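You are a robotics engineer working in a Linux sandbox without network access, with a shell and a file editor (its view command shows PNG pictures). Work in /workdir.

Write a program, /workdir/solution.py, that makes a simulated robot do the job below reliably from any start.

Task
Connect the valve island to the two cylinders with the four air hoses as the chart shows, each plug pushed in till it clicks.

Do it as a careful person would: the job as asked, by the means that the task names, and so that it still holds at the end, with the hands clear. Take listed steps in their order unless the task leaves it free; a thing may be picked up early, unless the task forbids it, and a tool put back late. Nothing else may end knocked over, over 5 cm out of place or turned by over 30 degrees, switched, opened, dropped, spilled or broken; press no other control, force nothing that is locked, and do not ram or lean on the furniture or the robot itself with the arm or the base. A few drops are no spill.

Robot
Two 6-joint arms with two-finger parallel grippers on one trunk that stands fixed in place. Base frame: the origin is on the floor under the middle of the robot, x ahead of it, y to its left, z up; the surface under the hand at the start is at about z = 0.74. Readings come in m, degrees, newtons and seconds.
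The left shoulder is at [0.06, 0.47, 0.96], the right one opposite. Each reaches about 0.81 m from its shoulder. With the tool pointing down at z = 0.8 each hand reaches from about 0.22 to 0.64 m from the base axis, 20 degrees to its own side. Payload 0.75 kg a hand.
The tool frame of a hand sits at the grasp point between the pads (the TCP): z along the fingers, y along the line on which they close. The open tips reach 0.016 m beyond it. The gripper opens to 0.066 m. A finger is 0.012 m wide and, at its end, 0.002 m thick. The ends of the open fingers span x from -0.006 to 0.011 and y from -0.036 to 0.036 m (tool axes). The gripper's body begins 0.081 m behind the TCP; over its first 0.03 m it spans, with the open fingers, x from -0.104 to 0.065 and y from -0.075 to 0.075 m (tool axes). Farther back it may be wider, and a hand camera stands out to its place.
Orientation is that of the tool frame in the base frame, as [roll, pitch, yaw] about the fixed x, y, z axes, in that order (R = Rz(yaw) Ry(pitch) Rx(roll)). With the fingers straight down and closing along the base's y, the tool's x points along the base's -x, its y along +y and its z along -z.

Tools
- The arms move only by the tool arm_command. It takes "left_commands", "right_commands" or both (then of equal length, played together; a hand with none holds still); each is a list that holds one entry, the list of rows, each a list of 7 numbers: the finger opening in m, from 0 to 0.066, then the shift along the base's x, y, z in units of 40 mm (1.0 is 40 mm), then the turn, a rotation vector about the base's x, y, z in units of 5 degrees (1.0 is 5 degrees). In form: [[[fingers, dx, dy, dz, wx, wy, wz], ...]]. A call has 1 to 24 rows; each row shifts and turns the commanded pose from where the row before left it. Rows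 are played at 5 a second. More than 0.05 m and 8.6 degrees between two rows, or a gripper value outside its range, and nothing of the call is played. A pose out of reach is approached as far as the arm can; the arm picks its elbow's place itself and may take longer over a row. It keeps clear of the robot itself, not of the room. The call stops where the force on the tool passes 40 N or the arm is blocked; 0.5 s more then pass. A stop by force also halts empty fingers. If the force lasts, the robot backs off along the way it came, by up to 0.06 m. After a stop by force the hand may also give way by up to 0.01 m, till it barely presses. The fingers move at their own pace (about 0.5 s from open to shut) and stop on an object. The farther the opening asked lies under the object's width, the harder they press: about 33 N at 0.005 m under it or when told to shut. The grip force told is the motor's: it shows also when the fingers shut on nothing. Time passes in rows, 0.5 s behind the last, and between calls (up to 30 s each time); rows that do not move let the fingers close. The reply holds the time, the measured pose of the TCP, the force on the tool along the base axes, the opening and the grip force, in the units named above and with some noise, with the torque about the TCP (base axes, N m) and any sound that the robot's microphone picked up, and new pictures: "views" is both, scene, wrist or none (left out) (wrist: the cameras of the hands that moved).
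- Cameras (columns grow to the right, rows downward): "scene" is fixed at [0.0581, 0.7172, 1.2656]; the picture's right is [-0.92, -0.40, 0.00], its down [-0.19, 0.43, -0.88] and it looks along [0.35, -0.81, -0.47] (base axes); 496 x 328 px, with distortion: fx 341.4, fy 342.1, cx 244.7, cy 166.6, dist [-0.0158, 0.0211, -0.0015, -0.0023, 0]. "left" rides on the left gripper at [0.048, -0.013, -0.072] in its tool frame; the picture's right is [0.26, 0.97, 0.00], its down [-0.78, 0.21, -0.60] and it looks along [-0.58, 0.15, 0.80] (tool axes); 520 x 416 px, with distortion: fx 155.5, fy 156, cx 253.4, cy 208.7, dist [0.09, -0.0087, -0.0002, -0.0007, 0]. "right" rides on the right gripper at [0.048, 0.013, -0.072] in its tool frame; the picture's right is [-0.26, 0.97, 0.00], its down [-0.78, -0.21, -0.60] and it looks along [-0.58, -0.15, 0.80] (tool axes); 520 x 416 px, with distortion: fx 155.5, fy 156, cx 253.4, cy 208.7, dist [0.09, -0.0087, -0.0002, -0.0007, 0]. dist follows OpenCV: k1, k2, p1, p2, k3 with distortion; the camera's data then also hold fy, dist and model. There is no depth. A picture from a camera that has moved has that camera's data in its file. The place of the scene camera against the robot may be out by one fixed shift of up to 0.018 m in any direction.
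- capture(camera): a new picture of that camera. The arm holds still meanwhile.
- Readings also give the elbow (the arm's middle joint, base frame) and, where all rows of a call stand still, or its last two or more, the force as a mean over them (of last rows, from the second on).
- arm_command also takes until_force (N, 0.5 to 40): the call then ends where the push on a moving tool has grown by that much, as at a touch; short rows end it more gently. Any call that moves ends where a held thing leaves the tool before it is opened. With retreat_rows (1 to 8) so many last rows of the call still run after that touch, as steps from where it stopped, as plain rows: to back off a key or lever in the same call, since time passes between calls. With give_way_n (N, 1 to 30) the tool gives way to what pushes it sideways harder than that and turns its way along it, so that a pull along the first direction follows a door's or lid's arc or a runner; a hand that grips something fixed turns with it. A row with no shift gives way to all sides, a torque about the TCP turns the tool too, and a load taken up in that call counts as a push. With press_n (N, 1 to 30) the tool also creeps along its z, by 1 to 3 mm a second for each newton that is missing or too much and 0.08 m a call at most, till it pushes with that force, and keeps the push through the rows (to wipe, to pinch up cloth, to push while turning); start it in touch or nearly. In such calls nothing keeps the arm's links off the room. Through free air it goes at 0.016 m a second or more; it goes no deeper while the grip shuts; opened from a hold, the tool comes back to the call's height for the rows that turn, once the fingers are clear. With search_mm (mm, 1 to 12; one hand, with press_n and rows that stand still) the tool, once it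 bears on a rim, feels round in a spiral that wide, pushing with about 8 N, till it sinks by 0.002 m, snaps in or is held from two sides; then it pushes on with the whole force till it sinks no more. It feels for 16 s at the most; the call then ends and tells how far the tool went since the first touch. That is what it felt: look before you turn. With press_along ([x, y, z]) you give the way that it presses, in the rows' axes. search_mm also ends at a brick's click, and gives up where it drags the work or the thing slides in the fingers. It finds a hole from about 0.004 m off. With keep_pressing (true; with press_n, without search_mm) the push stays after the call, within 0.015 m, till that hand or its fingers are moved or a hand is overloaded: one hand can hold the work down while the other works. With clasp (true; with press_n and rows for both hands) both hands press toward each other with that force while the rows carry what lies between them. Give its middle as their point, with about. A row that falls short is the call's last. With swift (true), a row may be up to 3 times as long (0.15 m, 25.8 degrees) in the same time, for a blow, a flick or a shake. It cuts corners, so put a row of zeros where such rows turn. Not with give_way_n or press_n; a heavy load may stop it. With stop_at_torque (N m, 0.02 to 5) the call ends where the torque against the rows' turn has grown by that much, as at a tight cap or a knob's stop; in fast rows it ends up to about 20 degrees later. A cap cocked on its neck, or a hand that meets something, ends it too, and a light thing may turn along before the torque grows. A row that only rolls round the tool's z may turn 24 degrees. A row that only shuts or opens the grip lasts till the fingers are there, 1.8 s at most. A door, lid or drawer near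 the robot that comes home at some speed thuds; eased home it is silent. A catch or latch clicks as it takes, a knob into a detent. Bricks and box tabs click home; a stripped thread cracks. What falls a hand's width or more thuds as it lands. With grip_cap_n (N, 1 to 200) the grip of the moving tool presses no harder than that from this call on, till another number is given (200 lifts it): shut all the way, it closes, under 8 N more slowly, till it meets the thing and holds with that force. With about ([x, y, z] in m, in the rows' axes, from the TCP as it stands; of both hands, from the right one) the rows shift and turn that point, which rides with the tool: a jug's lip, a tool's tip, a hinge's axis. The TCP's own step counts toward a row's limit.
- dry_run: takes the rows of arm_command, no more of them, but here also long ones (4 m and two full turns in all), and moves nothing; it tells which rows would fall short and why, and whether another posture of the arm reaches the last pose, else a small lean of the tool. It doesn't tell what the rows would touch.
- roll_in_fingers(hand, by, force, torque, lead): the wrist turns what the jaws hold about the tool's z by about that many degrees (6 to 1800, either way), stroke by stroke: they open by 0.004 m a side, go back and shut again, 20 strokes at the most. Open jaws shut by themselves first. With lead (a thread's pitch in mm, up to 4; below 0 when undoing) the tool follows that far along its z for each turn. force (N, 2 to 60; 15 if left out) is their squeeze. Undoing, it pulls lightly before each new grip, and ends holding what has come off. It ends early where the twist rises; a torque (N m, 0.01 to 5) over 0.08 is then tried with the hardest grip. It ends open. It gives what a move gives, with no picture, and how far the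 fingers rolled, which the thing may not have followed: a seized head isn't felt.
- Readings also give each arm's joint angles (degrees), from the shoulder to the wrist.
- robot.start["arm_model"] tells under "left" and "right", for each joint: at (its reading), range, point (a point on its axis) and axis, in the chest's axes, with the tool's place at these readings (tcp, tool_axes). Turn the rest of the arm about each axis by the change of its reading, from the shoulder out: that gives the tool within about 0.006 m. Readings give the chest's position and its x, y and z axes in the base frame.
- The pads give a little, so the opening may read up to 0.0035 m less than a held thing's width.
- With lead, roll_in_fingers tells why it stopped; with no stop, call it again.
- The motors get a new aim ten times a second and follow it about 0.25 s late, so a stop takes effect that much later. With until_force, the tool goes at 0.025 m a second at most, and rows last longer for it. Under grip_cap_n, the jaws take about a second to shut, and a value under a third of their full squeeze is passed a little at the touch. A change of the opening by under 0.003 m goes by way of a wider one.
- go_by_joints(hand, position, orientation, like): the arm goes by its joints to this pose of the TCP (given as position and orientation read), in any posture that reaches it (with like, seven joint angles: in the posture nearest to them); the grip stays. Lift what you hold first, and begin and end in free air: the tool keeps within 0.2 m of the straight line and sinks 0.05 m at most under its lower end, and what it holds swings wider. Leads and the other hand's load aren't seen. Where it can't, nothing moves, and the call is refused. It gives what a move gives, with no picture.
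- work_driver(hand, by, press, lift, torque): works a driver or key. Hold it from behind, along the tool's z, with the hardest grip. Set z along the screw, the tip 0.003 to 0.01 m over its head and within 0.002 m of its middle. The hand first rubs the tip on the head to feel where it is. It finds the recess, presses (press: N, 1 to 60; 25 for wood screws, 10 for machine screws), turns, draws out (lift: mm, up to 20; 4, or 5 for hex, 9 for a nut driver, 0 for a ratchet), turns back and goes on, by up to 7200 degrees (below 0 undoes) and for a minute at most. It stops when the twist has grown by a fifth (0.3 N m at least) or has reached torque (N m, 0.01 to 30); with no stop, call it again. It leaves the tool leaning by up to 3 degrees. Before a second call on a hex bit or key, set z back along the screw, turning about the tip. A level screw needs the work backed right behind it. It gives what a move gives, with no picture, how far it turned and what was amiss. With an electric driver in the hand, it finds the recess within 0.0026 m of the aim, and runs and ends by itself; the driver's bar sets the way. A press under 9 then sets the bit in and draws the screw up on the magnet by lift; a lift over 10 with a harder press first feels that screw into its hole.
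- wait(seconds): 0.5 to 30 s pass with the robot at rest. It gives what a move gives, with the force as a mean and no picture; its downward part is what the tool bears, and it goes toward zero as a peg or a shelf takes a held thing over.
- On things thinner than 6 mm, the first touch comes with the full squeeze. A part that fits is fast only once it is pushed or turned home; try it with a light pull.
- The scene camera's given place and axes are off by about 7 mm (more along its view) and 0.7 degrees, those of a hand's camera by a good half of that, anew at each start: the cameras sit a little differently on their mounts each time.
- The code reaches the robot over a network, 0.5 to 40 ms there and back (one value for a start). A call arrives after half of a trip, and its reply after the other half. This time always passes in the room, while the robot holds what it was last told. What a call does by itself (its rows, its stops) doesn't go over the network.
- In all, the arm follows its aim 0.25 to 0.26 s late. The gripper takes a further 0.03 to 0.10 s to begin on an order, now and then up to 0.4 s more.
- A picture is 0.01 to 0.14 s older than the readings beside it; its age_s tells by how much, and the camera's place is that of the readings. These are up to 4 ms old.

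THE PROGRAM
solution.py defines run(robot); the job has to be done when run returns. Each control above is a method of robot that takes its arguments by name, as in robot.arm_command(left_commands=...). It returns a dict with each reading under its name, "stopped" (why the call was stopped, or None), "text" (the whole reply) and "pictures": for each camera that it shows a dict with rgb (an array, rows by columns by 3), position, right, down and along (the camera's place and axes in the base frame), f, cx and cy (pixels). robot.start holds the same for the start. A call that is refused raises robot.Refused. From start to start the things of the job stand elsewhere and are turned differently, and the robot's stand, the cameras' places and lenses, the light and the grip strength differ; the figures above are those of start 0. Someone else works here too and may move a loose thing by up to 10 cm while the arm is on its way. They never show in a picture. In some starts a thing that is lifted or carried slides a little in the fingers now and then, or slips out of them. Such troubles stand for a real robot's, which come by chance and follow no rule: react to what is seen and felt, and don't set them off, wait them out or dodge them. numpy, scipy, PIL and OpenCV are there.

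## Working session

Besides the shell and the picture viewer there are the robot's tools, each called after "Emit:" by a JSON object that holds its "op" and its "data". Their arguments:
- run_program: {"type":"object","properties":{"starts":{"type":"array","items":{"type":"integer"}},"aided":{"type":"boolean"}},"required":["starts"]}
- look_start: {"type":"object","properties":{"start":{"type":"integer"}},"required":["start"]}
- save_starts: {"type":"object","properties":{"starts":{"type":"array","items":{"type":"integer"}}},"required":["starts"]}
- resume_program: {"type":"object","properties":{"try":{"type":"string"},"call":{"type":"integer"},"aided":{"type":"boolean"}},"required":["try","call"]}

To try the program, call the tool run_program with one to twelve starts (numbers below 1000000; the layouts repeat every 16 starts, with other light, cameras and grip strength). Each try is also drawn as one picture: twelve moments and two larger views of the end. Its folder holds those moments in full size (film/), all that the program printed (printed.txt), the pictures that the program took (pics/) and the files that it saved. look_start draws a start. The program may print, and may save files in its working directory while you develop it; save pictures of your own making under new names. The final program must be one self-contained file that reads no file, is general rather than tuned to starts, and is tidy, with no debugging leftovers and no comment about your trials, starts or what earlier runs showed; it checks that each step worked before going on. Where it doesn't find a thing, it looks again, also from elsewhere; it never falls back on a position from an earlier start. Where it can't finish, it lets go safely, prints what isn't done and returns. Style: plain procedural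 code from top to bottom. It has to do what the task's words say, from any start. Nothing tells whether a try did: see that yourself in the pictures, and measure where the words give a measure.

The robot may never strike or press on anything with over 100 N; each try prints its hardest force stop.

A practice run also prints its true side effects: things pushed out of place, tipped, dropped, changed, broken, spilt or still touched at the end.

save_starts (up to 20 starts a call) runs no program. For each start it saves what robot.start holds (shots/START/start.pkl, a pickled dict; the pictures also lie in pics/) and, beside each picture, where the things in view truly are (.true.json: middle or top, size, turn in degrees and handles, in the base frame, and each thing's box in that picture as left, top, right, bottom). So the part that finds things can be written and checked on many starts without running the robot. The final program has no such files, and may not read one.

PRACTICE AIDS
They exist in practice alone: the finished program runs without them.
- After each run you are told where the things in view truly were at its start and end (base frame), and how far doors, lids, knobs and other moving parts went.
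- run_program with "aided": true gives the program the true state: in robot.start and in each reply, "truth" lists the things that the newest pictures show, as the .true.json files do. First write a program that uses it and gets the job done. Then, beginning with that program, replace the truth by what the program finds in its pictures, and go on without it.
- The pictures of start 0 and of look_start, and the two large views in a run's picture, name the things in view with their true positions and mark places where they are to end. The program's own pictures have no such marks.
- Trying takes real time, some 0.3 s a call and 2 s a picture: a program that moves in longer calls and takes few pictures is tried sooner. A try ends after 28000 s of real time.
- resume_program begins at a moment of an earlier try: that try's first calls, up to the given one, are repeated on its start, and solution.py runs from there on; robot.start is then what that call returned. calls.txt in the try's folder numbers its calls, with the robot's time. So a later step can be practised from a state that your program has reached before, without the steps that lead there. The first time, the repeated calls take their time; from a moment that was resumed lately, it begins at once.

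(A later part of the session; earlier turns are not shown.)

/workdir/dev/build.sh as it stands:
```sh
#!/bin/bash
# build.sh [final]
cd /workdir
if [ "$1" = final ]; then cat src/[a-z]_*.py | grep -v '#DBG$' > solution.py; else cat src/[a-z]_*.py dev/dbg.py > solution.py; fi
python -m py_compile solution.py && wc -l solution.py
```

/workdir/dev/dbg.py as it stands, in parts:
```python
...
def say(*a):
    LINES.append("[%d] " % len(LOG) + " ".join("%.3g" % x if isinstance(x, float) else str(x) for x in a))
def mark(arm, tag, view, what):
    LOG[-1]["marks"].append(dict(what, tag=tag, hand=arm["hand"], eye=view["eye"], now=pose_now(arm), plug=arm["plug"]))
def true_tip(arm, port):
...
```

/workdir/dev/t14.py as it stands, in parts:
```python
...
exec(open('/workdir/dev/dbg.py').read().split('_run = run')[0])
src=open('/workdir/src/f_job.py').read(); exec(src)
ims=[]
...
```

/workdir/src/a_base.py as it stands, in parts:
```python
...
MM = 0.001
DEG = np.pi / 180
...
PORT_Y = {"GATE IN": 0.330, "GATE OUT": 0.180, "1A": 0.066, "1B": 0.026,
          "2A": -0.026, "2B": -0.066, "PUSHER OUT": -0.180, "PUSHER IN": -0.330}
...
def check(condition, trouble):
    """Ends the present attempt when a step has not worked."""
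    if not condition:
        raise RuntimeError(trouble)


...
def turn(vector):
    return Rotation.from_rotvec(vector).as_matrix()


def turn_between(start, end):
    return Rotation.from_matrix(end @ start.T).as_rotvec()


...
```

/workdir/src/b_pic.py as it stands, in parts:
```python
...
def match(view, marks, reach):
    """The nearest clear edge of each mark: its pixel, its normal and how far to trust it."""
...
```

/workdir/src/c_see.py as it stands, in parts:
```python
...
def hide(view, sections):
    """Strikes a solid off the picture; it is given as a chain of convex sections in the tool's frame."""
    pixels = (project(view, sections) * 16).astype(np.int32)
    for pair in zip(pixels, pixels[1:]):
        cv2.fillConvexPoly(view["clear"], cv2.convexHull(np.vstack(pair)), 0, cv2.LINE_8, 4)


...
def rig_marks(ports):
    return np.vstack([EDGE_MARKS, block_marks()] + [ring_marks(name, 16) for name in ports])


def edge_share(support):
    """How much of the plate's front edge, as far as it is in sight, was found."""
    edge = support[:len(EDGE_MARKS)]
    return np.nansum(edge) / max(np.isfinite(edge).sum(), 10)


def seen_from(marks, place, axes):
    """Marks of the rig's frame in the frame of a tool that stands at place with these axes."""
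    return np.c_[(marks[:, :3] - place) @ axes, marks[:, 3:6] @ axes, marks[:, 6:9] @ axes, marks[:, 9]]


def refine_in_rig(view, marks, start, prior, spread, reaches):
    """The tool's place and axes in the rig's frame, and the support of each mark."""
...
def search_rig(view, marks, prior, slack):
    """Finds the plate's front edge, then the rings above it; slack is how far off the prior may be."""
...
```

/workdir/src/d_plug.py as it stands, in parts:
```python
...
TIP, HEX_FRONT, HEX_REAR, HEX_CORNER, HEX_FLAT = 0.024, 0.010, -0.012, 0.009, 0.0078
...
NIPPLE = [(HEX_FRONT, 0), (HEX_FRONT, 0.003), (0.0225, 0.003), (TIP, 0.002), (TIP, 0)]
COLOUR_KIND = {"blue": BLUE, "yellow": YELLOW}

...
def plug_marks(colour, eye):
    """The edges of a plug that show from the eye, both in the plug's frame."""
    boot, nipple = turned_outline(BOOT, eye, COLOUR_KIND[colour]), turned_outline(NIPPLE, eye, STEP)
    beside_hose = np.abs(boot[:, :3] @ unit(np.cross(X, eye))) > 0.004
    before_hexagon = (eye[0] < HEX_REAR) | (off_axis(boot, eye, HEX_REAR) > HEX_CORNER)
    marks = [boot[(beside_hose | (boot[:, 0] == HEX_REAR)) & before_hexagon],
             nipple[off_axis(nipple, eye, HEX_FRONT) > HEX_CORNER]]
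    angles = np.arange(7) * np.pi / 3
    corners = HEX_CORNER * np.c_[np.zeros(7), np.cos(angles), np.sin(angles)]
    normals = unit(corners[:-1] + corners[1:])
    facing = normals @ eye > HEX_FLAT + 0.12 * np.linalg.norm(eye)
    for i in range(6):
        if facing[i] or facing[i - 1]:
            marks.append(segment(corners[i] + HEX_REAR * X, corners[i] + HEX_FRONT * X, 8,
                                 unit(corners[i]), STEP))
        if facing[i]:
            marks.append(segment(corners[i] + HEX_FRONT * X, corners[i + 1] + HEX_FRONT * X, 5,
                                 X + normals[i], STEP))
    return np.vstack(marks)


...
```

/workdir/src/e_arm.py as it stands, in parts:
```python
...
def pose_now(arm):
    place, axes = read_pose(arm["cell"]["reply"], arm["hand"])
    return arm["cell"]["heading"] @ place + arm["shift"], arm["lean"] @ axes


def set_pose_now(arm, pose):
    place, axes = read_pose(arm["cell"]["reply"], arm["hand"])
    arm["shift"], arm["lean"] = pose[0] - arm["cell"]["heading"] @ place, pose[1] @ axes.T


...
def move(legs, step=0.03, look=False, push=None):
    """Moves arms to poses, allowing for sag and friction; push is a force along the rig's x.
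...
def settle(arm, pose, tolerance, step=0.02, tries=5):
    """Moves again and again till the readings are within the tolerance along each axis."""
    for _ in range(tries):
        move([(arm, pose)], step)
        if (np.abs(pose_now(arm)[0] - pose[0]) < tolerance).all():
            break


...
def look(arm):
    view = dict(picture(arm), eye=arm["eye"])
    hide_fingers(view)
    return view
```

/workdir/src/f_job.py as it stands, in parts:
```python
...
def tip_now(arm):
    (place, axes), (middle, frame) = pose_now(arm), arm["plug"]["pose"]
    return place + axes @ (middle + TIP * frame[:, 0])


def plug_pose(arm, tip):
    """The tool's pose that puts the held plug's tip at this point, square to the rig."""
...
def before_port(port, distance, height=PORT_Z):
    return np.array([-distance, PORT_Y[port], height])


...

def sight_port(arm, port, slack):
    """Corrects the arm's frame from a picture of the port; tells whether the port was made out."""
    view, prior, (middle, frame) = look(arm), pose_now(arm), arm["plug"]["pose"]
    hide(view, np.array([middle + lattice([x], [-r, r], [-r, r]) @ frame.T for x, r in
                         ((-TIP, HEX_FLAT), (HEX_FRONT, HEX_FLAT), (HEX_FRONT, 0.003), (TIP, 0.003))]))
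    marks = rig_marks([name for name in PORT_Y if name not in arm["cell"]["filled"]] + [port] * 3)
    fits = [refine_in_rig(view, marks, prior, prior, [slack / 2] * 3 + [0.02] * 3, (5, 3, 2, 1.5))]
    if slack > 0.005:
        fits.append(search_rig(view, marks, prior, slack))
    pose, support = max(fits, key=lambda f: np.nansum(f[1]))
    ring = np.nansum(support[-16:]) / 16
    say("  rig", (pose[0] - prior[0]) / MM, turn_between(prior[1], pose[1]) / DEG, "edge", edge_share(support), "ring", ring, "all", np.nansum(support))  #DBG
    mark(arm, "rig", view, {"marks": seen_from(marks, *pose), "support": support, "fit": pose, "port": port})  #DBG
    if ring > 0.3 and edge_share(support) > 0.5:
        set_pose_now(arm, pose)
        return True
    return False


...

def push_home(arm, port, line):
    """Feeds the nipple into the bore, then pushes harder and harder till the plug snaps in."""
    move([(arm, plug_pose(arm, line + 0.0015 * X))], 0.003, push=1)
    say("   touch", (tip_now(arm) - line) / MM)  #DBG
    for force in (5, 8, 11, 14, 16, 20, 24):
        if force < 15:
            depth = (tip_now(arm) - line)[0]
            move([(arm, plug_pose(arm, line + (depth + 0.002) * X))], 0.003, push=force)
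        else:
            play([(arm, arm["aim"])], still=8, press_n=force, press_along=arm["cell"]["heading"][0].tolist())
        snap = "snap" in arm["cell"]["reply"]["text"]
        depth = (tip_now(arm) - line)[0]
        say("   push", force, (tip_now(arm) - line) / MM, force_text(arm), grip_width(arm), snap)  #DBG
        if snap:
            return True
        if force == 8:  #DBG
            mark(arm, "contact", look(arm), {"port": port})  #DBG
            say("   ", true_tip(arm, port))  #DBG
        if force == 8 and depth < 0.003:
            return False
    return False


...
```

View /workdir/v/a.png

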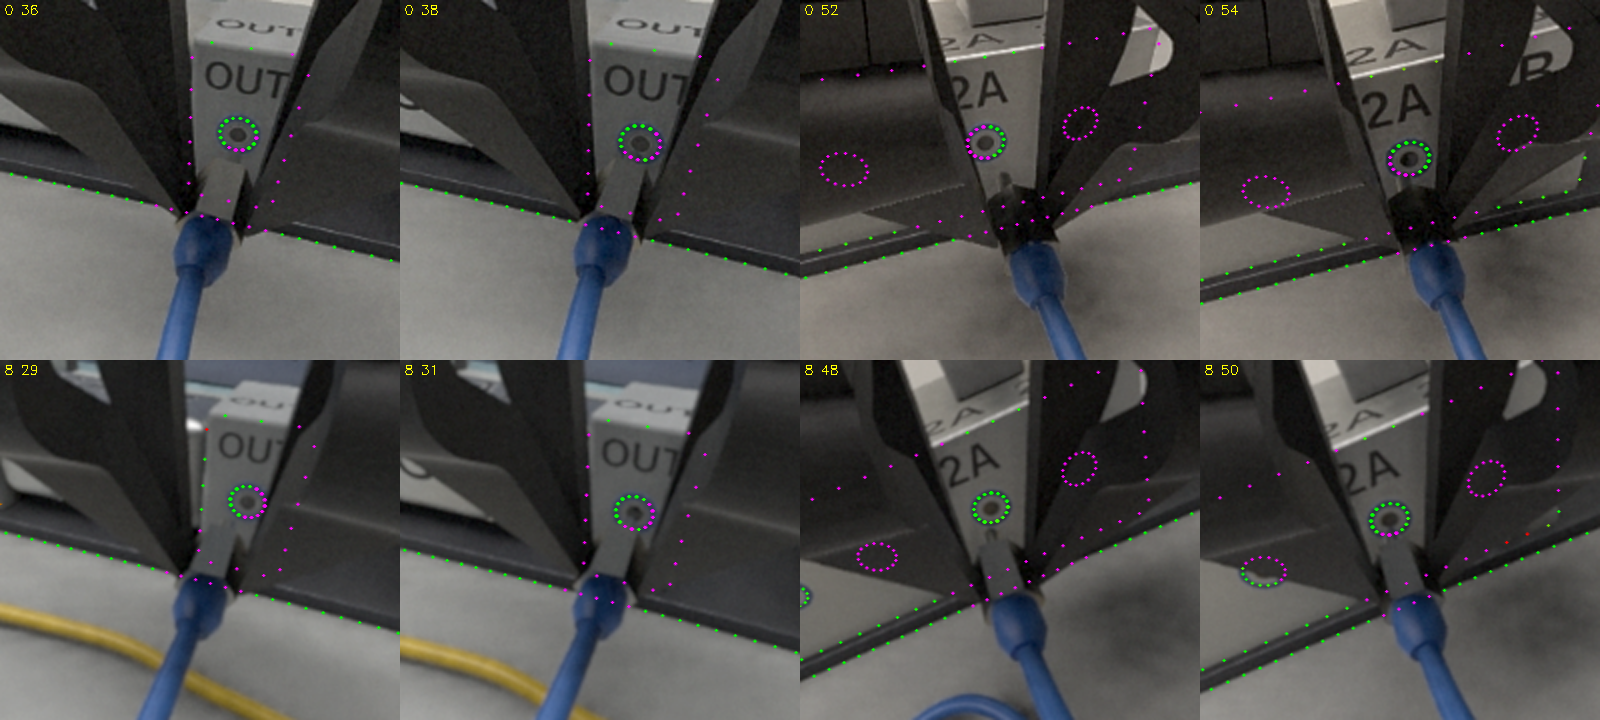

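```bash
cd /workdir; python - <<'EOF'
p='src/f_job.py'; s=open(p).read()
a=s.index('def sight_port'); b=s.index('def push_home')
s=s[:a]+'''def sight_rig(arm, port, slack, sway):
    """The arm's pose from its picture of the rig, and how much of the port's ring shows (0 to 1).

    Slack and sway tell how far off the place and the axes may have been.
    """
    view, prior, (middle, frame) = look(arm), pose_now(arm), arm["plug"]["pose"]
    hide(view, np.array([middle + (x * X + radius * HEXAGON) @ frame.T for x, radius in
                         ((-TIP, HEX_FLAT), (HEX_FRONT, HEX_CORNER), (HEX_FRONT, 0.003), (TIP, 0.002))]))
    marks = rig_marks([name for name in PORT_Y if name not in arm["cell"]["filled"]] + [port] * 2)
    fits = [refine_in_rig(view, marks, prior, prior, [slack / 2] * 3 + [sway] * 3, (5, 3, 2, 1.5))]
    if slack > 0.01:
        fits.append(search_rig(view, marks, prior, slack))
    pose, support = max(fits, key=lambda f: np.nansum(f[1]))
    ring = np.nansum(support[-16:]) / 16
    say("  rig", (pose[0] - prior[0]) / MM, turn_between(prior[1], pose[1]) / DEG, "edge", edge_share(support), "ring", ring, "all", [int(np.nansum(f[1])) for f in fits])  #DBG
    mark(arm, "rig", view, {"marks": seen_from(marks, *pose), "support": support, "fit": pose, "port": port, "filled": list(arm["cell"]["filled"])})  #DBG
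    return pose, ring if edge_share(support) > 0.5 else 0


def line_up(arm, port, line):
    """Brings the plug's tip in front of a point of the port's face, looking again as it comes closer."""
    for aside in (0, 0.01, -0.01):
        move([(arm, plug_pose(arm, before_port(port, 0.035, 0.095) + aside * Y))], 0.02, look=True)
        set_pose_now(arm, sight_rig(arm, port, 0.02, 0.04)[0])
        for distance, tolerance in ((0.020, 0.002), (0.008, 0.001)):
            settle(arm, plug_pose(arm, line - distance * X), np.array([0.002, tolerance, tolerance]))
            pose, ring = sight_rig(arm, port, 3 * tolerance, 0.008)
            if ring < 0.3:
                break
            set_pose_now(arm, pose)
        else:
            say("  seen", (tip_now(arm) - line) / MM, true_tip(arm, port))  #DBG
            settle(arm, plug_pose(arm, line - 0.004 * X), np.array([0.0015, 0.0005, 0.0005]))
            say("  ready", (tip_now(arm) - line) / MM)  #DBG
            return
    check(False, "the port " + port + " was not made out")


'''+s[b:]
open(p,'w').write(s)
p='src/d_plug.py'; s=open(p).read()
s=s.replace('''    angles = np.arange(7) * np.pi / 3
    corners = HEX_CORNER * np.c_[np.zeros(7), np.cos(angles), np.sin(angles)]
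''','''    corners = HEX_CORNER * HEXAGON
''').replace('''COLOUR_KIND =''','''HEXAGON = np.array([turn(k * 60 * DEG * X) @ Y for k in range(7)])
COLOUR_KIND =''')
open(p,'w').write(s)
EOF
dev/build.sh
```

```text
1105 solution.py
```

Emit:
{"op": "run_program", "data": {"starts": [0,1,2,8], "aided": true}}

```text
start 0: the program ran to its end; ended at 611 s after 370 calls; force stops 2, the hardest at 40 N; side effects: none; picture: runs/018_start0/film.png
truly, at the start (base frame, m): blue hose middle [0.417, -0.058, 0.744]; hose plug middle [0.418, 0.232, 0.748], turned 0.0 degrees; hose plug middle [0.417, -0.348, 0.748], turned 180.0 degrees; yellow hose middle [0.346, 0.045, 0.748]; hose plug middle [0.324, 0.318, 0.748], turned 20.0 degrees; hose plug middle [0.222, -0.194, 0.748], turned 133.0 degrees; blue hose middle [0.355, -0.09, 0.746]; hose plug middle [0.286, 0.19, 0.748], turned 21.0 degrees; hose plug middle [0.37, -0.377, 0.748], turned 171.0 degrees; yellow hose middle [0.301, -0.003, 0.744]; hose plug middle [0.384, 0.274, 0.748], turned -14.0 degrees; hose plug middle [0.26, -0.285, 0.748], turned -177.0 degrees; air line chart middle [0.726, 0.056, 0.898], turned -97.0 degrees
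truly, at the end (base frame, m): blue hose middle [0.417, -0.058, 0.744]; hose plug middle [0.418, 0.232, 0.748], turned 0.0 degrees; hose plug middle [0.417, -0.348, 0.748], turned 180.0 degrees; yellow hose middle [0.287, 0.065, 0.751]; hose plug middle [0.333, 0.35, 0.748], turned -1.0 degrees; hose plug middle [0.22, -0.216, 0.748], turned 170.0 degrees; blue hose middle [0.32, 0.047, 0.77]; hose plug middle [0.453, 0.18, 0.789], turned -92.0 degrees; hose plug middle [0.454, -0.027, 0.788], turned -89.0 degrees; yellow hose middle [0.274, 0.004, 0.744]; hose plug middle [0.384, 0.265, 0.748], turned -33.0 degrees; hose plug middle [0.259, -0.277, 0.748], turned -174.0 degrees; air line chart middle [0.726, 0.056, 0.898], turned -97.0 degrees; safety goggles middle [0.77, 0.57, 0.777], turned -75.0 degrees
Setback: the fingers missed the plug
Setback: the fingers missed the plug
Setback: the fingers missed the plug
Setback: the fingers missed the plug
Setback: the fingers missed the plug
Setback: the fingers missed the plug
Setback: the fingers missed the plug
Setback: the fingers missed the plug
Setback: the fingers missed the plug
Setback: the fingers missed the plug
Setback: the fingers missed the plug
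Setback: the fingers missed the plug
Setback: the fingers missed the plug
Setback: the fingers missed the plug
Not connected: GATE IN, 1A, 1B, 2B, PUSHER OUT, PUSHER IN
calls 370 real 850 s

start 1: the program ran to its end; ended at 390 s after 238 calls; force stops 2, the hardest at 40 N; side effects: none; picture: runs/018_start1/film.png
truly, at the start (base frame, m): blue hose middle [0.411, -0.099, 0.744]; hose plug middle [0.41, 0.19, 0.748], turned -5.0 degrees; hose plug middle [0.432, -0.388, 0.748], turned -175.0 degrees; yellow hose middle [0.374, 0.083, 0.744]; hose plug middle [0.394, 0.372, 0.748], turned -5.0 degrees; hose plug middle [0.357, -0.206, 0.748], turned 176.0 degrees; blue hose middle [0.311, 0.024, 0.744]; hose plug middle [0.302, 0.313, 0.748], turned 2.0 degrees; hose plug middle [0.32, -0.266, 0.748], turned -178.0 degrees; yellow hose middle [0.258, 0.041, 0.744]; hose plug middle [0.238, 0.33, 0.748], turned 4.0 degrees; hose plug middle [0.277, -0.249, 0.748], turned -176.0 degrees; air line chart middle [0.732, -0.072, 0.898], turned -91.0 degrees
truly, at the end (base frame, m): blue hose middle [0.311, 0.08, 0.763]; hose plug middle [0.455, 0.18, 0.788], turned -90.0 degrees; hose plug middle [0.454, -0.027, 0.788], turned -89.0 degrees; yellow hose middle [0.374, -0.114, 0.744]; hose plug middle [0.384, 0.176, 0.748], turned -2.0 degrees; hose plug middle [0.357, -0.403, 0.748], turned 176.0 degrees; blue hose middle [0.303, 0.023, 0.744]; hose plug middle [0.303, 0.313, 0.748], turned -2.0 degrees; hose plug middle [0.32, -0.266, 0.748], turned -178.0 degrees; yellow hose middle [0.262, -0.161, 0.744]; hose plug middle [0.257, 0.128, 0.748], turned 2.0 degrees; hose plug middle [0.275, -0.45, 0.748], turned -176.0 degrees
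Setback: the hose's other end was not found
Setback: the hose's other end was not found
Setback: a plug was no longer where it had been seen
Setback: a plug was no longer where it had been seen
Setback: a plug was no longer where it had been seen
Setback: a plug was no longer where it had been seen
Setback: a plug was no longer where it had been seen
Setback: a plug was no longer where it had been seen
Setback: a plug was no longer where it had been seen
Setback: a plug was no longer where it had been seen
Setback: a plug was no longer where it had been seen
Setback: a plug was no longer where it had been seen
Setback: a plug was no longer where it had been seen
Setback: a plug was no longer where it had been seen
Not connected: GATE IN, 1A, 1B, 2B, PUSHER OUT, PUSHER IN
calls 238 real 669 s

start 2: the program ran to its end; ended at 711 s after 522 calls; force stops 15, the hardest at 47 N; side effects: blue hose a on the floor; blue hose b on the floor; yellow hose a on the floor; yellow hose b on the floor; blue hose b is still touched; picture: runs/018_start2/film.png
truly, at the start (base frame, m): blue hose middle [0.46, 0.085, 0.745]; hose plug middle [0.422, 0.371, 0.748], turned 18.0 degrees; hose plug middle [0.469, -0.205, 0.748], turned -179.0 degrees; yellow hose middle [0.444, 0.191, 0.744]; hose plug middle [0.476, 0.479, 0.748], turned -3.0 degrees; hose plug middle [0.41, -0.097, 0.748], turned 174.0 degrees; blue hose middle [0.362, 0.072, 0.744]; hose plug middle [0.36, 0.362, 0.748], turned 1.0 degrees; hose plug middle [0.365, -0.218, 0.748], turned -179.0 degrees; yellow hose middle [0.311, -0.021, 0.744]; hose plug middle [0.331, 0.268, 0.748], turned -4.0 degrees; hose plug middle [0.291, -0.31, 0.748], turned 176.0 degrees
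truly, at the end (base frame, m): yellow hose middle [0.452, 0.205, 0.744]; hose plug middle [0.477, 0.493, 0.748], turned -5.0 degrees; hose plug middle [0.417, -0.083, 0.748], turned 171.0 degrees; blue hose middle [0.274, 0.044, 0.767]; hose plug middle [0.34, 0.306, 0.749], turned -31.0 degrees; hose plug middle [0.371, -0.189, 0.819], turned -125.0 degrees
Setback: the plug slipped out of the fingers
Setback: the plug did not go into 2A
Setback: the hose's other end was not found
Setback: the plug sat badly in the fingers
Setback: the plug sat badly in the fingers
Setback: the fingers missed the plug
Setback: the plug did not go into 2A
Setback: a plug was no longer where it had been seen
^^^
  File "solution.py", line 841, in find_mate
    move([(holder, (place + holder["side"] * pull * Y, axes))], 0.015)
    ~~~~^^^^^^^^^^^^^^^^^^^^^^^^^^^^^^^^^^^^^^^^^^^^^^^^^^^^^^^^^^^^^^
  File "solution.py", line 621, in move
    done = play([(arm, forward(arm, aim)[0]) for arm, _, aim in plans], step, look=look)
  File "solution.py", line 598, in play
    record(cell)  #DBG
    ~~~~~~^^^^^^
  File "solution.py", line 1072, in record
    if not shot and len(LOG) > LIMIT: raise KeyError("call limit")
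                                      ^^^^^^^^^^^^^^^^^^^^^^^^^^^^
KeyError: 'call limit'

calls 521 real 1710 s

start 8: the program ran to its end; ended at 388 s after 228 calls; force stops 1, the hardest at 40 N; side effects: none; picture: runs/018_start8/film.png
truly, at the start (base frame, m): blue hose middle [0.412, 0.061, 0.746]; hose plug middle [0.377, 0.348, 0.748], turned 10.0 degrees; hose plug middle [0.424, -0.228, 0.748], turned 179.0 degrees; yellow hose middle [0.382, 0.085, 0.745]; hose plug middle [0.412, 0.372, 0.748], turned 0.0 degrees; hose plug middle [0.309, -0.196, 0.748], turned 163.0 degrees; blue hose middle [0.348, 0.124, 0.746]; hose plug middle [0.317, 0.412, 0.748], turned 6.0 degrees; hose plug middle [0.384, -0.164, 0.748], turned -171.0 degrees; yellow hose middle [0.248, 0.021, 0.744]; hose plug middle [0.231, 0.311, 0.748], turned 3.0 degrees; hose plug middle [0.265, -0.268, 0.748], turned -177.0 degrees; air line chart middle [0.749, -0.047, 0.898], turned -96.0 degrees
truly, at the end (base frame, m): blue hose middle [0.403, 0.06, 0.746]; hose plug middle [0.377, 0.348, 0.748], turned 3.0 degrees; hose plug middle [0.424, -0.228, 0.748], turned 179.0 degrees; yellow hose middle [0.372, -0.116, 0.744]; hose plug middle [0.401, 0.172, 0.748], turned -5.0 degrees; hose plug middle [0.32, -0.399, 0.748], turned 163.0 degrees; blue hose middle [0.315, 0.111, 0.764]; hose plug middle [0.455, 0.23, 0.788], turned -93.0 degrees; hose plug middle [0.454, 0.023, 0.788], turned -87.0 degrees; yellow hose middle [0.206, 0.028, 0.741]; hose plug middle [0.231, 0.311, 0.748], turned -19.0 degrees; hose plug middle [0.267, -0.25, 0.748], turned -159.0 degrees
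Setback: the hose's other end was not found
Setback: the fingers missed the plug
Setback: a plug was no longer where it had been seen
Setback: a plug was no longer where it had been seen
Setback: a plug was no longer where it had been seen
Setback: a plug was no longer where it had been seen
Setback: a plug was no longer where it had been seen
Setback: a plug was no longer where it had been seen
Setback: a plug was no longer where it had been seen
Setback: a plug was no longer where it had been seen
Setback: the fingers missed the plug
Setback: a plug was no longer where it had been seen
Setback: a plug was no longer where it had been seen
Setback: a plug was no longer where it had been seen
Not connected: GATE IN, 1A, 1B, 2B, PUSHER OUT, PUSHER IN
calls 228 real 653 s
```

```bash
cd /workdir; head -100 runs/018_start0/trace.txt | cut -c1-200
```

```text
[1] left eye [ 46.9  -9.9 -65.8] rig [-135.3  180.7  190.1] 0.997 5.61
[1] right eye [ 47.2  13.7 -77.5] rig [-140.2 -162.7  195.5] 0.997 5.32
[2]       right sees b(-99 -367 7.9 y-94 q2.8 m0.9) b(-52 -338 7.9 y-89 q2.7 m0.9) b(-113 -9 7.8 y112 q1.4 m0.3) b(-118 -22 7.8 y-84 q1.3 m0.3)
[2]       left sees b(-42 243 7.6 y91 q2.6 m0.7) b(-165 200 7.8 y99 q1.4 m0.1) b(-89 -16 7.8 y-69 q1.1 m0.2) y(-137 327 7.7 y111 q2.7 m0.8) y(-76 284 7.7 y77 q2.5 m0.8) y(-87 209 7.8 y-68 q1.3 m0.1) y
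[3]       left sees b(-173 201 7.6 y112 q2.7 m0.8) b(-44 244 7.8 y93 q2.5 m0.7) y(-138 328 7.6 y112 q2.4 m0.7) y(-77 286 7.8 y75 q2.7 m0.9) y(-89 216 7.8 y-71 q1.4 m0.1) y(-105 210 7.8 y101 q1.8 m0.4)
[4]       left sees b(-175 196 7.1 y111 q2.6 m0.7) y(-78 284 7.8 y76 q2.6 m0.8) y(-91 206 7.9 y-72 q1.3 m0.1) y(-123 248 7.8 y162 q1.0 m0.1)
[4] left take blue [-175.4  196.7    7.1] 112 room [30. 30.]
[6]       left sees b(-177 195 4.7 y111 q2.5 m0.6) y(-120 198 6.4 y154 q1.1 m0.0) y(-123 240 8.1 y154 q0.9 m0.1)
[7]   above [ 0.6  0.9 18.2] F[ 1 -1  2]
[8]   down [-0.3  1.3  0.2] F[ 0  0 12]
[10]   shut [-0.3  1.   0.3] F[ 1 -2  0] 0.0165
[10]   grasped [2.6 0.  9.6]
[13]       right sees b(-53 -335 8.2 y-89 q2.8 m0.9) b(-98 -356 8.2 y-92 q2.7 m0.8)
[15]       right sees b(-53 -335 8.1 y-88 q2.7 m0.9) b(-95 -335 8.2 y-87 q2.7 m0.8)
[15]   pull 0.025 [ 0.3 21.4] 1
[17]       right sees b(-53 -335 8.2 y-88 q2.7 m0.8) b(-95 -310 8.2 y-83 q2.7 m0.8)
[17]   pull 0.05 [ 0.1 24.9] 2
[18]       right sees b(-97 -321 8.4 y-85 q2.7 m0.9) b(-55 -346 7.7 y-89 q2.3 m0.4) y(-214 -281 9.3 y-86 q2.7 m0.9)
[18] right take blue [ -97.8 -321.2    8.4] -85.1 room [30. 30.]
[21]       right sees b(-97 -320 11.4 y-85 q2.7 m0.7) b(-64 -314 9.8 y119 q1.3 m0.1) b(-93 -286 8.5 y69 q1.4 m0.1)
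[23]   above [ 0.7  0.3 18. ] F[-6 -3  2]
[24]   down [ 0.7 -0.3  0.5] F[ 0  0 10]
[26]   shut [ 0.5 -0.6  0.9] F[-2 -1  0] 0.0167
[26]   grasped [ 2.5 -0.  10.2]
[30] right held [ 1.5 -0.3 10.1] tilt 14.3 yaw 0.0 roll -0 boot 0.90 metal 0.81 tip 1.71 w 16.5
[30]  try 2A 0 0 roll 0
[31]   rig [-1.9 -0.3 -3. ] [-0.3 -0.8 -0.7] edge 0.996 ring 0 all [140, 140]
[33]   rig [-0.3  0.2 -0.2] [-0.1 -0.1  0.1] edge 0.995 ring 0.598 all [104]
[36]   rig [ 0.3 -0.1 -0.3] [-0.1 -0.2 -0.1] edge 0.996 ring 0.493 all [115]
[36]   seen [-6.7 -0.3  0.3] TRUE [459.    0.4   1. ] yaw 1 pitch 0
[41]   ready [-5.4 -1.2 -1.1]
[42]    touch [ 1.3  0.  -0.2]
[43]    push 5 [ 3.5 -0.  -0.4] F[-3  4 -7] 0.0165 False
[44]    push 8 [7.1 0.3 0.3] F[-15  -8  -2] 0.0165 False
[45]     TRUE [471.9   1.7   0.2] yaw 4 pitch -2
[46]    push 11 [ 9.1  0.5 -0. ] F[-12   1   1] 0.0165 False
[47]    push 14 [10.   0.4  0.1] F[-26 -12   0] 0.0165 False
[48]    push 16 [13.4  0.6 -0.1] F[-31 -17   0] 0.0165 True
[48] RESULT 2A
[52] stopped: stopped in row 2 (right hand): the force on the tool passed its limit at 40 N (the readings are from after the stop); the commanded pose is now the measured one
[54] left held [3.  0.1 9. ] tilt 14.5 yaw -0.0 roll -1 boot 0.91 metal 0.77 tip 1.72 w 16.5
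[54]  try GATE OUT 0 0 roll -0
[55]   rig [-2.1 -1.1  0.2] [-0.6 -0.2 -0.5] edge 0.997 ring 0 all [152, 152]
[58]   rig [0.6 0.3 0.1] [ 0.  -0.   0.1] edge 0.994 ring 0.655 all [122]
[62]   rig [ 0.1  0.5 -0. ] [-0.  0. -0.] edge 0.996 ring 0.509 all [120]
[62]   seen [-6.9  1.   0.1] TRUE [459.    1.4   1. ] yaw 1 pitch 0
[66]   ready [-2.8  0.3  0.3]
[67]    touch [ 0.1  1.1 -1.3]
[68]    push 5 [ 2.8 -0.1 -0.6] F[-10   4   0] 0.0165 False
[69]    push 8 [ 4.3  0.3 -0.4] F[-12   3   1] 0.0165 False
[70]     TRUE [470.   0.   0.] yaw 0 pitch 0
[71]    push 11 [ 7.5 -0.1 -0.6] F[-11  -1  -1] 0.0165 False
[72]    push 14 [ 9.1  0.6 -0.4] F[-20   4   0] 0.0165 False
[73]    push 16 [11.4  0.7 -0.8] F[-26   7   2] 0.0165 False
[74]    push 20 [11.6  0.9 -1. ] F[-27   6   7] 0.0165 False
[75] stopped: stopped in row 4 (left hand): the force on the tool passed its limit at 40 N (the readings are from after the stop); the commanded pose is now the measured one
[75]    push 24 [11.3  0.2 -1. ] F[-4  3  4] 0.0165 False
[78] left held [3.  0.2 9. ] tilt 16.4 yaw -0.9 roll -2 boot 0.87 metal 0.74 tip 1.18 w 16.5
[78]  try GATE OUT 0 1.3 roll -0
[79]   rig [-0.1 -0.1  0.2] [ 0.   0.1 -0.1] edge 0.996 ring 0 all [147, 147]
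[81]   rig [ 0.6  0.3 -0.2] [ 0.2 -0.   0.3] edge 0.996 ring 0.664 all [125]
[83]   rig [-0.1 -0.  -0.2] [-0.1 -0.1 -0. ] edge 0.992 ring 0.55 all [123]
[83]   seen [-7.9  0.1 -0.6] TRUE [458.   0.   1.] yaw 0 pitch 0
[88]   ready [-3.5  0.1 -0.5]
[89]    touch [ 0.8  0.1 -0.9]
[90]    push 5 [ 2.5  0.1 -1.4] F[-10   5  -2] 0.0165 False
[91]    push 8 [ 4.9  0.5 -0.2] F[-10   1  -3] 0.0165 False
[92]     TRUE [469.8  -2.5  -0.3] yaw -6 pitch -3
[93]    push 11 [ 7.6  0.4 -0.1] F[-15   3   0] 0.0165 False
[94]    push 14 [8.6 0.3 0.1] F[-20   5   0] 0.0164 False
[95]    push 16 [10.2  0.1 -0.7] F[-24   6   2] 0.0164 False
[96]    push 20 [13.3 -0.1 -1.2] F[-24   5   4] 0.0164 True
[96] RESULT GATE OUT
[102]       left sees b(-41 244 7.7 y91 q2.7 m0.8) b(8 177 7.8 y1 q1.9 m0.2) b(-30 194 7.8 y65 q1.4 m0.1) b(-56 188 7.8 y136 q1.3 m0.1) y(-128 359 7.9 y91 q2.4 m0.7) y(-76 276 7.7 y58 q2.6 m0.8) y(-13
[102]       right sees b(-53 -338 7.8 y-89 q2.7 m0.8) b(-86 3 7.8 y-72 q1.0 m0.1)
[103]       right sees b(-54 -336 7.9 y-90 q2.7 m0.9) b(-215 0 7.8 y123 q1.3 m0.4) b(-223 -10 7.8 y-88 q1.5 m0.3) y(-213 -267 8.0 y-82 q2.7 m0.8) y(-246 -207 8.3 y-97 q2.7 m0.8) y(-202 -19 7.8 y-12 q1
[104]       right sees y(-244 -216 8.3 y-98 q2.5 m0.6) y(-207 -244 7.9 y71 q1.4 m0.1) y(-204 -207 7.8 y5 q1.1 m0.0) y(-205 -191 7.8 y4 q1.1 m0.0) y(-250 -152 7.8 y169 q1.0 m0.0) y(-256 -183 8.0 y165 q
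[104] right take yellow [-244.9 -216.8    8.3] -98.6 room [22.4 30. ]
[109]       right sees y(-243 -214 12.1 y-98 q2.6 m0.7) y(-248 -181 7.6 y111 q1.3 m0.1) y(-253 -187 7.4 y-152 q0.9 m0.1) y(-246 -151 9.4 y128 q0.8 m0.0)
[112]   above [-0.7 -1.9 16.3] F[ 1  0 -5]
[113]   down [0.7 0.3 8.7] F[-3 -5  6]
[115]   shut [ 0.9 -0.1 17.6] F[ 1  4 -4] 0
[115] FAILED the fingers missed the plug
[122]       left sees b(-41 244 7.7 y91 q2.7 m0.7) b(-22 183 7.8 y151 q2.0 m0.4) b(-35 161 7.7 y-88 q1.3 m0.3) b(-50 162 7.7 y-90 q1.2 m0.2) y(-128 359 8.0 y90 q2.5 m0.8) y(-76 276 7.7 y57 q2.5 m0.8) 
[122]       right sees b(-53 -336 7.7 y-88 q2.8 m0.8) b(-90 0 7.8 y-55 q1.1 m0.1)
[123]       right sees b(-54 -336 7.8 y-90 q2.6 m0.8) b(-214 0 7.8 y118 q1.3 m0.4) b(-218 -11 7.8 y-75 q1.4 m0.4) y(-213 -267 8.1 y-82 q2.8 m0.9) y(-254 -205 8.1 y-98 q2.6 m0.8) y(-203 -16 7.8 y-18 q1
[124]       right sees y(-252 -215 8.1 y-100 q2.5 m0.6) y(-222 -247 7.9 y119 q1.8 m0.1) y(-258 -167 7.8 y167 q1.2 m0.1) y(-208 -169 7.8 y7 q1.1 m0.0)
[124] right take yellow [-252.2 -215.1    8.1] -100 room [30. 30.]
[130]       right sees y(-251 -213 11.1 y-100 q2.5 m0.5) y(-258 -169 8.1 y-161 q0.8 m0.0) y(-256 -176 9.2 y112 q1.2 m0.1)
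[133]   above [-0.9 -0.1 27.8] F[-3 -4  3]
[134]   down [-0.2  1.1 10.7] F[-1  1  3]
[136]   shut [-0.5  0.5 21. ] F[ 2  2 -4] 0
[136] FAILED the fingers missed the plug
[143]       left sees b(-41 244 7.7 y91 q2.7 m0.8) b(-23 184 7.9 y145 q2.0 m0.2) b(-32 192 7.7 y70 q1.4 m0.1) b(-50 158 7.8 y-103 q1.0 m0.2) y(-127 359 7.9 y90 q2.6 m0.8) y(-75 276 7.7 y57 q2.6 m0.8) 
[143]       right sees b(-51 -337 7.9 y-89 q2.8 m0.9) b(-91 10 7.9 y-116 q1.1 m0.1) b(-51 6 7.7 y-57 q1.2 m0.1)
[144]       right sees b(-54 -334 7.9 y-90 q2.7 m0.9) b(-222 -7 7.7 y136 q1.4 m0.2) y(-213 -266 7.9 y-82 q2.7 m0.8) y(-254 -204 8.1 y-98 q2.7 m0.8) y(-240 -106 7.8 y101 q1.3 m0.3) y(-203 -18 7.7 y-17 
[145]       right sees y(-252 -215 7.8 y-100 q2.7 m0.8) y(-212 -278 7.8 y-84 q2.3 m0.4) y(-258 -168 7.8 y-176 q1.1 m0.2) y(-208 -170 7.8 y6 q1.1 m0.0)
[145] right take yellow [-252.1 -215.9    7.8] -100 room [30. 30.]
[151]       right sees y(-251 -215 8.4 y-100 q2.5 m0.7) y(-211 -281 7.7 y-84 q1.9 m0.2) y(-208 -245 8.0 y77 q1.8 m0.1) y(-257 -166 7.5 y169 q1.2 m0.1)
[154]   above [-5.1  0.2 59.9] F[0 1 2]
```

View /workdir/runs/018_start2/film.png

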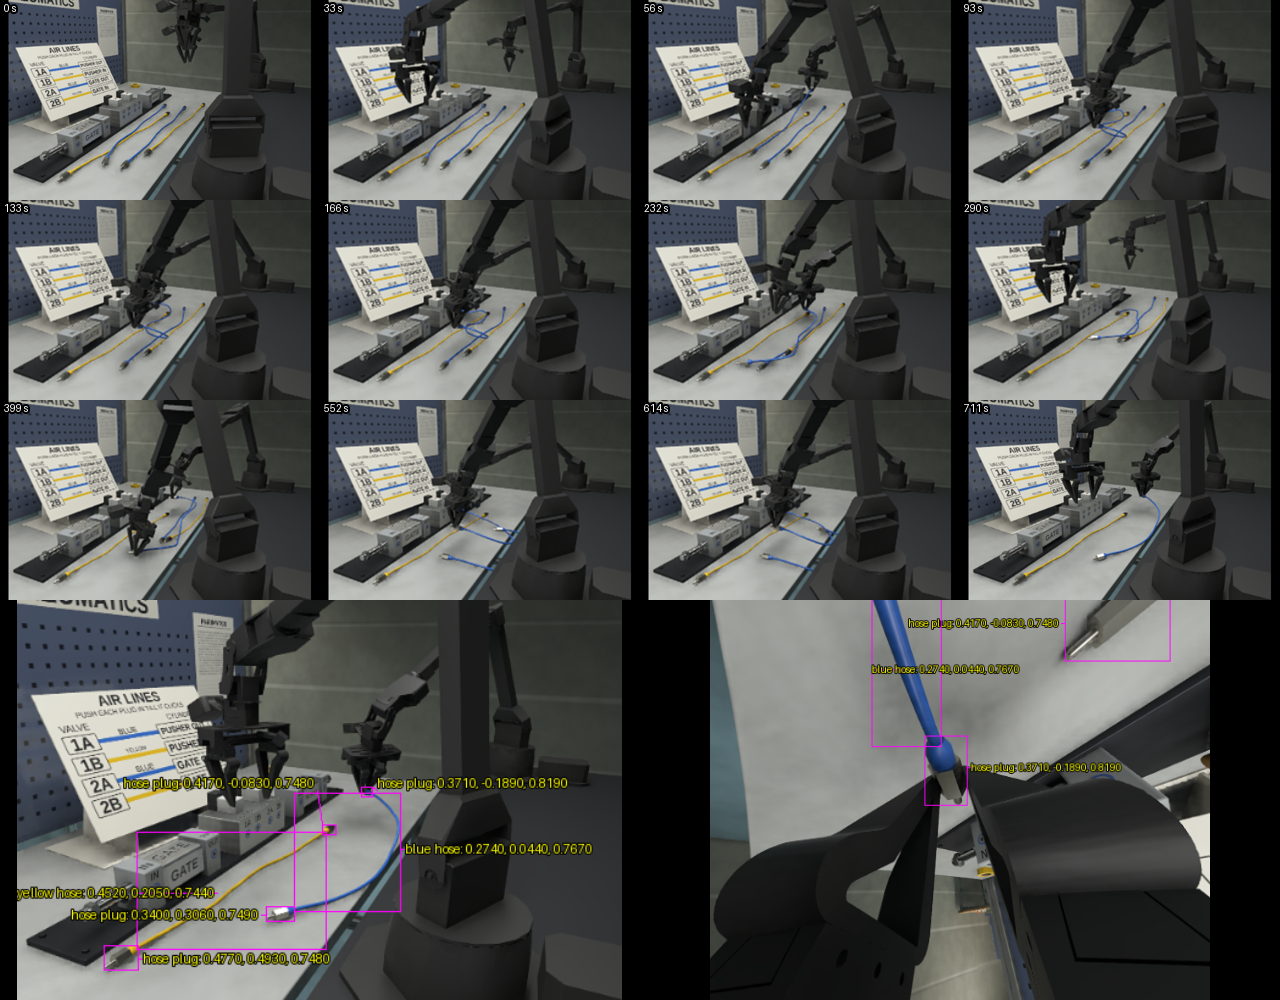

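```bash
cd /workdir; cat > dev/tr.py <<'EOF'
# tr.py run start lo hi [maxlen]: trace with weak detections dropped
import sys,re
a=sys.argv; lo,hi=int(a[3]),int(a[4]); skip=a[5].split(',') if len(a)>5 else []
for l in open(f'/workdir/runs/{a[1]}_start{a[2]}/trace.txt'):
    m=re.match(r'\[(\d+)\]',l)
    if m and lo<=int(m[1])<=hi and not any(k in l for k in skip):
        l=re.sub(r' [by]\([^)]*q(0\.\d|1\.[0-5]) m[^)]*\)','',l.rstrip()); l=re.sub(r' +',' ',l).replace('[ ','[').replace(' ]',']')
        l=l.replace('(the readings are from after the stop); the commanded pose is now the measured one','').replace('the force on the tool passed its limit at','')
        print(l[:230])
EOF
python dev/tr.py 018 1 0 175 | grep -v "sees" | head -75;  python dev/tr.py 018 1 85 112 | grep "sees"
```

```text
[1] left eye [41.6 -14.8 -74.8] rig [-140.8 185.6 195.1] 0.997 4.86
[1] right eye [48.7 11.6 -75.6] rig [-138.1 -159.1 196.7] 0.995 6.15
[3] left take blue [-54.7 200.8 7.3] 85 room [30. 30.]
[6] above [0. -0.6 17.9] F[-6 5 3]
[7] down [0.1 -0.3 -0.2] F[-1 0 8]
[9] shut [-0.2 -0.7 -0.1] F[3 -2 -1] 0.0165
[9] grasped [0.8 -0. 9.6]
[14] pull 0.025 [24.7 0.5] 1
[16] pull 0.05 [25.] 0
[18] pull 0.075 [25. 100.] 0
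[20] pull 0.1 [26.1 0.5] 1
[22] pull 0.125 [0.4 27.9] 2
[23] right take blue [-54.2 -249.2 7.9] -84.4 room [30. 30.]
[26] above [-0.4 -0. 17.8] F[-5 -4 2]
[27] down [0.3 0.4 1.3] F[-7 -3 8]
[29] shut [0.9 -0.2 1.5] F[3 1 1] 0.0166
[29] grasped [2.2 -0. 11.2]
[33] right held [1.2 -0.2 10.3] tilt 14.7 yaw -1.0 roll -1 boot 0.80 metal 0.80 tip 1.70 w 16.6
[33] try 2A 0 0 roll 0
[34] rig [0.6 -4.6 -4.9] [-0.5 -0.7 -0.9] edge 0.997 ring 0 all [99, 165]
[36] rig [-0.4 0.2 -0.1] [-0.1 0.1 0.1] edge 0.997 ring 0.723 all [104]
[39] rig [0.4 -0. -0.3] [-0.1 -0.1 -0.1] edge 0.994 ring 0.6 all [127]
[39] seen [-6.9 0.1 -0.9] TRUE [458. 0. 0.6] yaw 0 pitch -1
[43] ready [-3.8 -0. -0.1]
[44] touch [2.2 0.4 -1.]
[45] push 5 [4.8 0.5 -1.1] F[-13 -10 -1] 0.0166 False
[46] push 8 [8.3 0.4 -1.1] F[-14 -6 -3] 0.0166 False
[47] TRUE [473. -0.6 -0.4] yaw 1 pitch -1
[48] push 11 [10.1 0.6 -1.3] F[-13 -1 0] 0.0166 False
[49] push 14 [10.6 0.6 -1.4] F[-21 -7 -1] 0.0165 False
[50] push 16 [14. 0.9 -1.7] F[-30 -15 0] 0.0166 True
[50] RESULT 2A
[54] stopped: stopped in row 2 (right hand):  40 N 
[56] left held [1.9 0.1 9.7] tilt 14.8 yaw 0.5 roll 1 boot 0.91 metal 0.84 tip 1.49 w 16.5
[56] try GATE OUT 0 0 roll -0
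[57] rig [1. -3.1 2.1] [-0.7 -1.6 0.4] edge 0.998 ring 0 all [31, 106]
[59] rig [1.8 0.3 0.9] [-0.1 -0. 0.2] edge 0.997 ring 0.593 all [92]
[61] rig [-0.3 -0.3 -0.2] [0. -0.1 0.1] edge 0.997 ring 0.428 all [92]
[61] seen [-8.2 0.4 -0.3] TRUE [458. 0. 0.] yaw 0 pitch 0
[63] ready [-3.3 -0.2 0.1]
[64] touch [0.7 0.2 -0.3]
[65] push 5 [3.2 0.1 -0.7] F[-7 1 1] 0.0165 False
[66] push 8 [5.9 0.1 -0.7] F[-11 4 -1] 0.0165 False
[67] TRUE [472. 0. 0.] yaw 0 pitch 0
[68] push 11 [7.4 0.1 -0.4] F[-16 4 -1] 0.0165 False
[69] push 14 [8.6 0.3 -0.3] F[-18 3 0] 0.0165 False
[70] push 16 [12.8 0.6 -0.4] F[-24 6 2] 0.0166 True
[70] RESULT GATE OUT
[79] right take yellow [-114. -201.3 8.] -93.5 room [30. 30.]
[82] above [-0.5 -0.1 18.2] F[-5 -4 2]
[83] down [1.2 -0.9 1.4] F[-9 -7 12]
[85] shut [1.2 -1.4 1.9] F[-2 -1 -1] 0.0166
[85] grasped [3.3 -0. 11.]
[90] pull 0.025 [22.4] 0
[92] pull 0.05 [25.8] 0
[94] pull 0.075 [23.] 0
[96] pull 0.1 [24.6] 0
[98] pull 0.125 [23.1] 0
[100] pull 0.15 [22.7] 0
[102] pull 0.175 [25.2] 0
[104] pull 0.2 [21.3] 0
[104] FAILED the hose's other end was not found
[116] right take yellow [-193.7 -245.5 8.1] -86.3 room [30. 30.]
[123] above [0. -0.3 17.9] F[-2 -4 2]
[124] down [0. 0.4 1.3] F[-4 -6 17]
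[126] shut [-0.6 0.5 1.4] F[1 2 0] 0.0166
[126] grasped [1.4 0. 11.]
[131] pull 0.025 [] 0
[133] pull 0.05 [100.] 0
[135] pull 0.075 [] 0
[137] pull 0.1 [100.] 0
[139] pull 0.125 [] 0
[141] pull 0.15 [] 0
[143] pull 0.175 [100.] 0
[145] pull 0.2 [23.2] 0
[88] left sees b(-170 340 7.6 y89 q2.5 m0.8) b(-162 218 7.7 y53 q1.6 m0.1) y(-84 390 7.6 y85 q2.4 m0.6)
[90] left sees b(-170 340 7.6 y89 q2.5 m0.8) y(-85 367 7.7 y86 q2.1 m0.6)
[92] left sees b(-170 340 7.6 y89 q2.5 m0.8) y(-86 342 7.8 y85 q2.4 m0.8)
[94] left sees b(-170 340 7.6 y89 q2.5 m0.8) y(-87 319 7.7 y85 q2.3 m0.7)
[96] left sees b(-170 340 7.6 y89 q2.5 m0.8) y(-88 294 7.9 y88 q2.4 m0.8)
[98] left sees b(-170 340 7.6 y89 q2.5 m0.8) y(-89 271 7.7 y87 q2.2 m0.8)
[100] left sees b(-170 340 7.6 y89 q2.5 m0.8) b(-162 218 7.7 y55 q1.6 m0.1) y(-89 248 7.7 y91 q2.1 m0.8)
[102] left sees b(-170 340 7.6 y89 q2.5 m0.8) y(-90 223 7.7 y89 q2.0 m0.8)
[104] left sees b(-170 340 7.6 y89 q2.5 m0.8) b(-162 218 7.7 y56 q1.6 m0.1) y(-90 202 7.7 y91 q2.0 m0.7)
```

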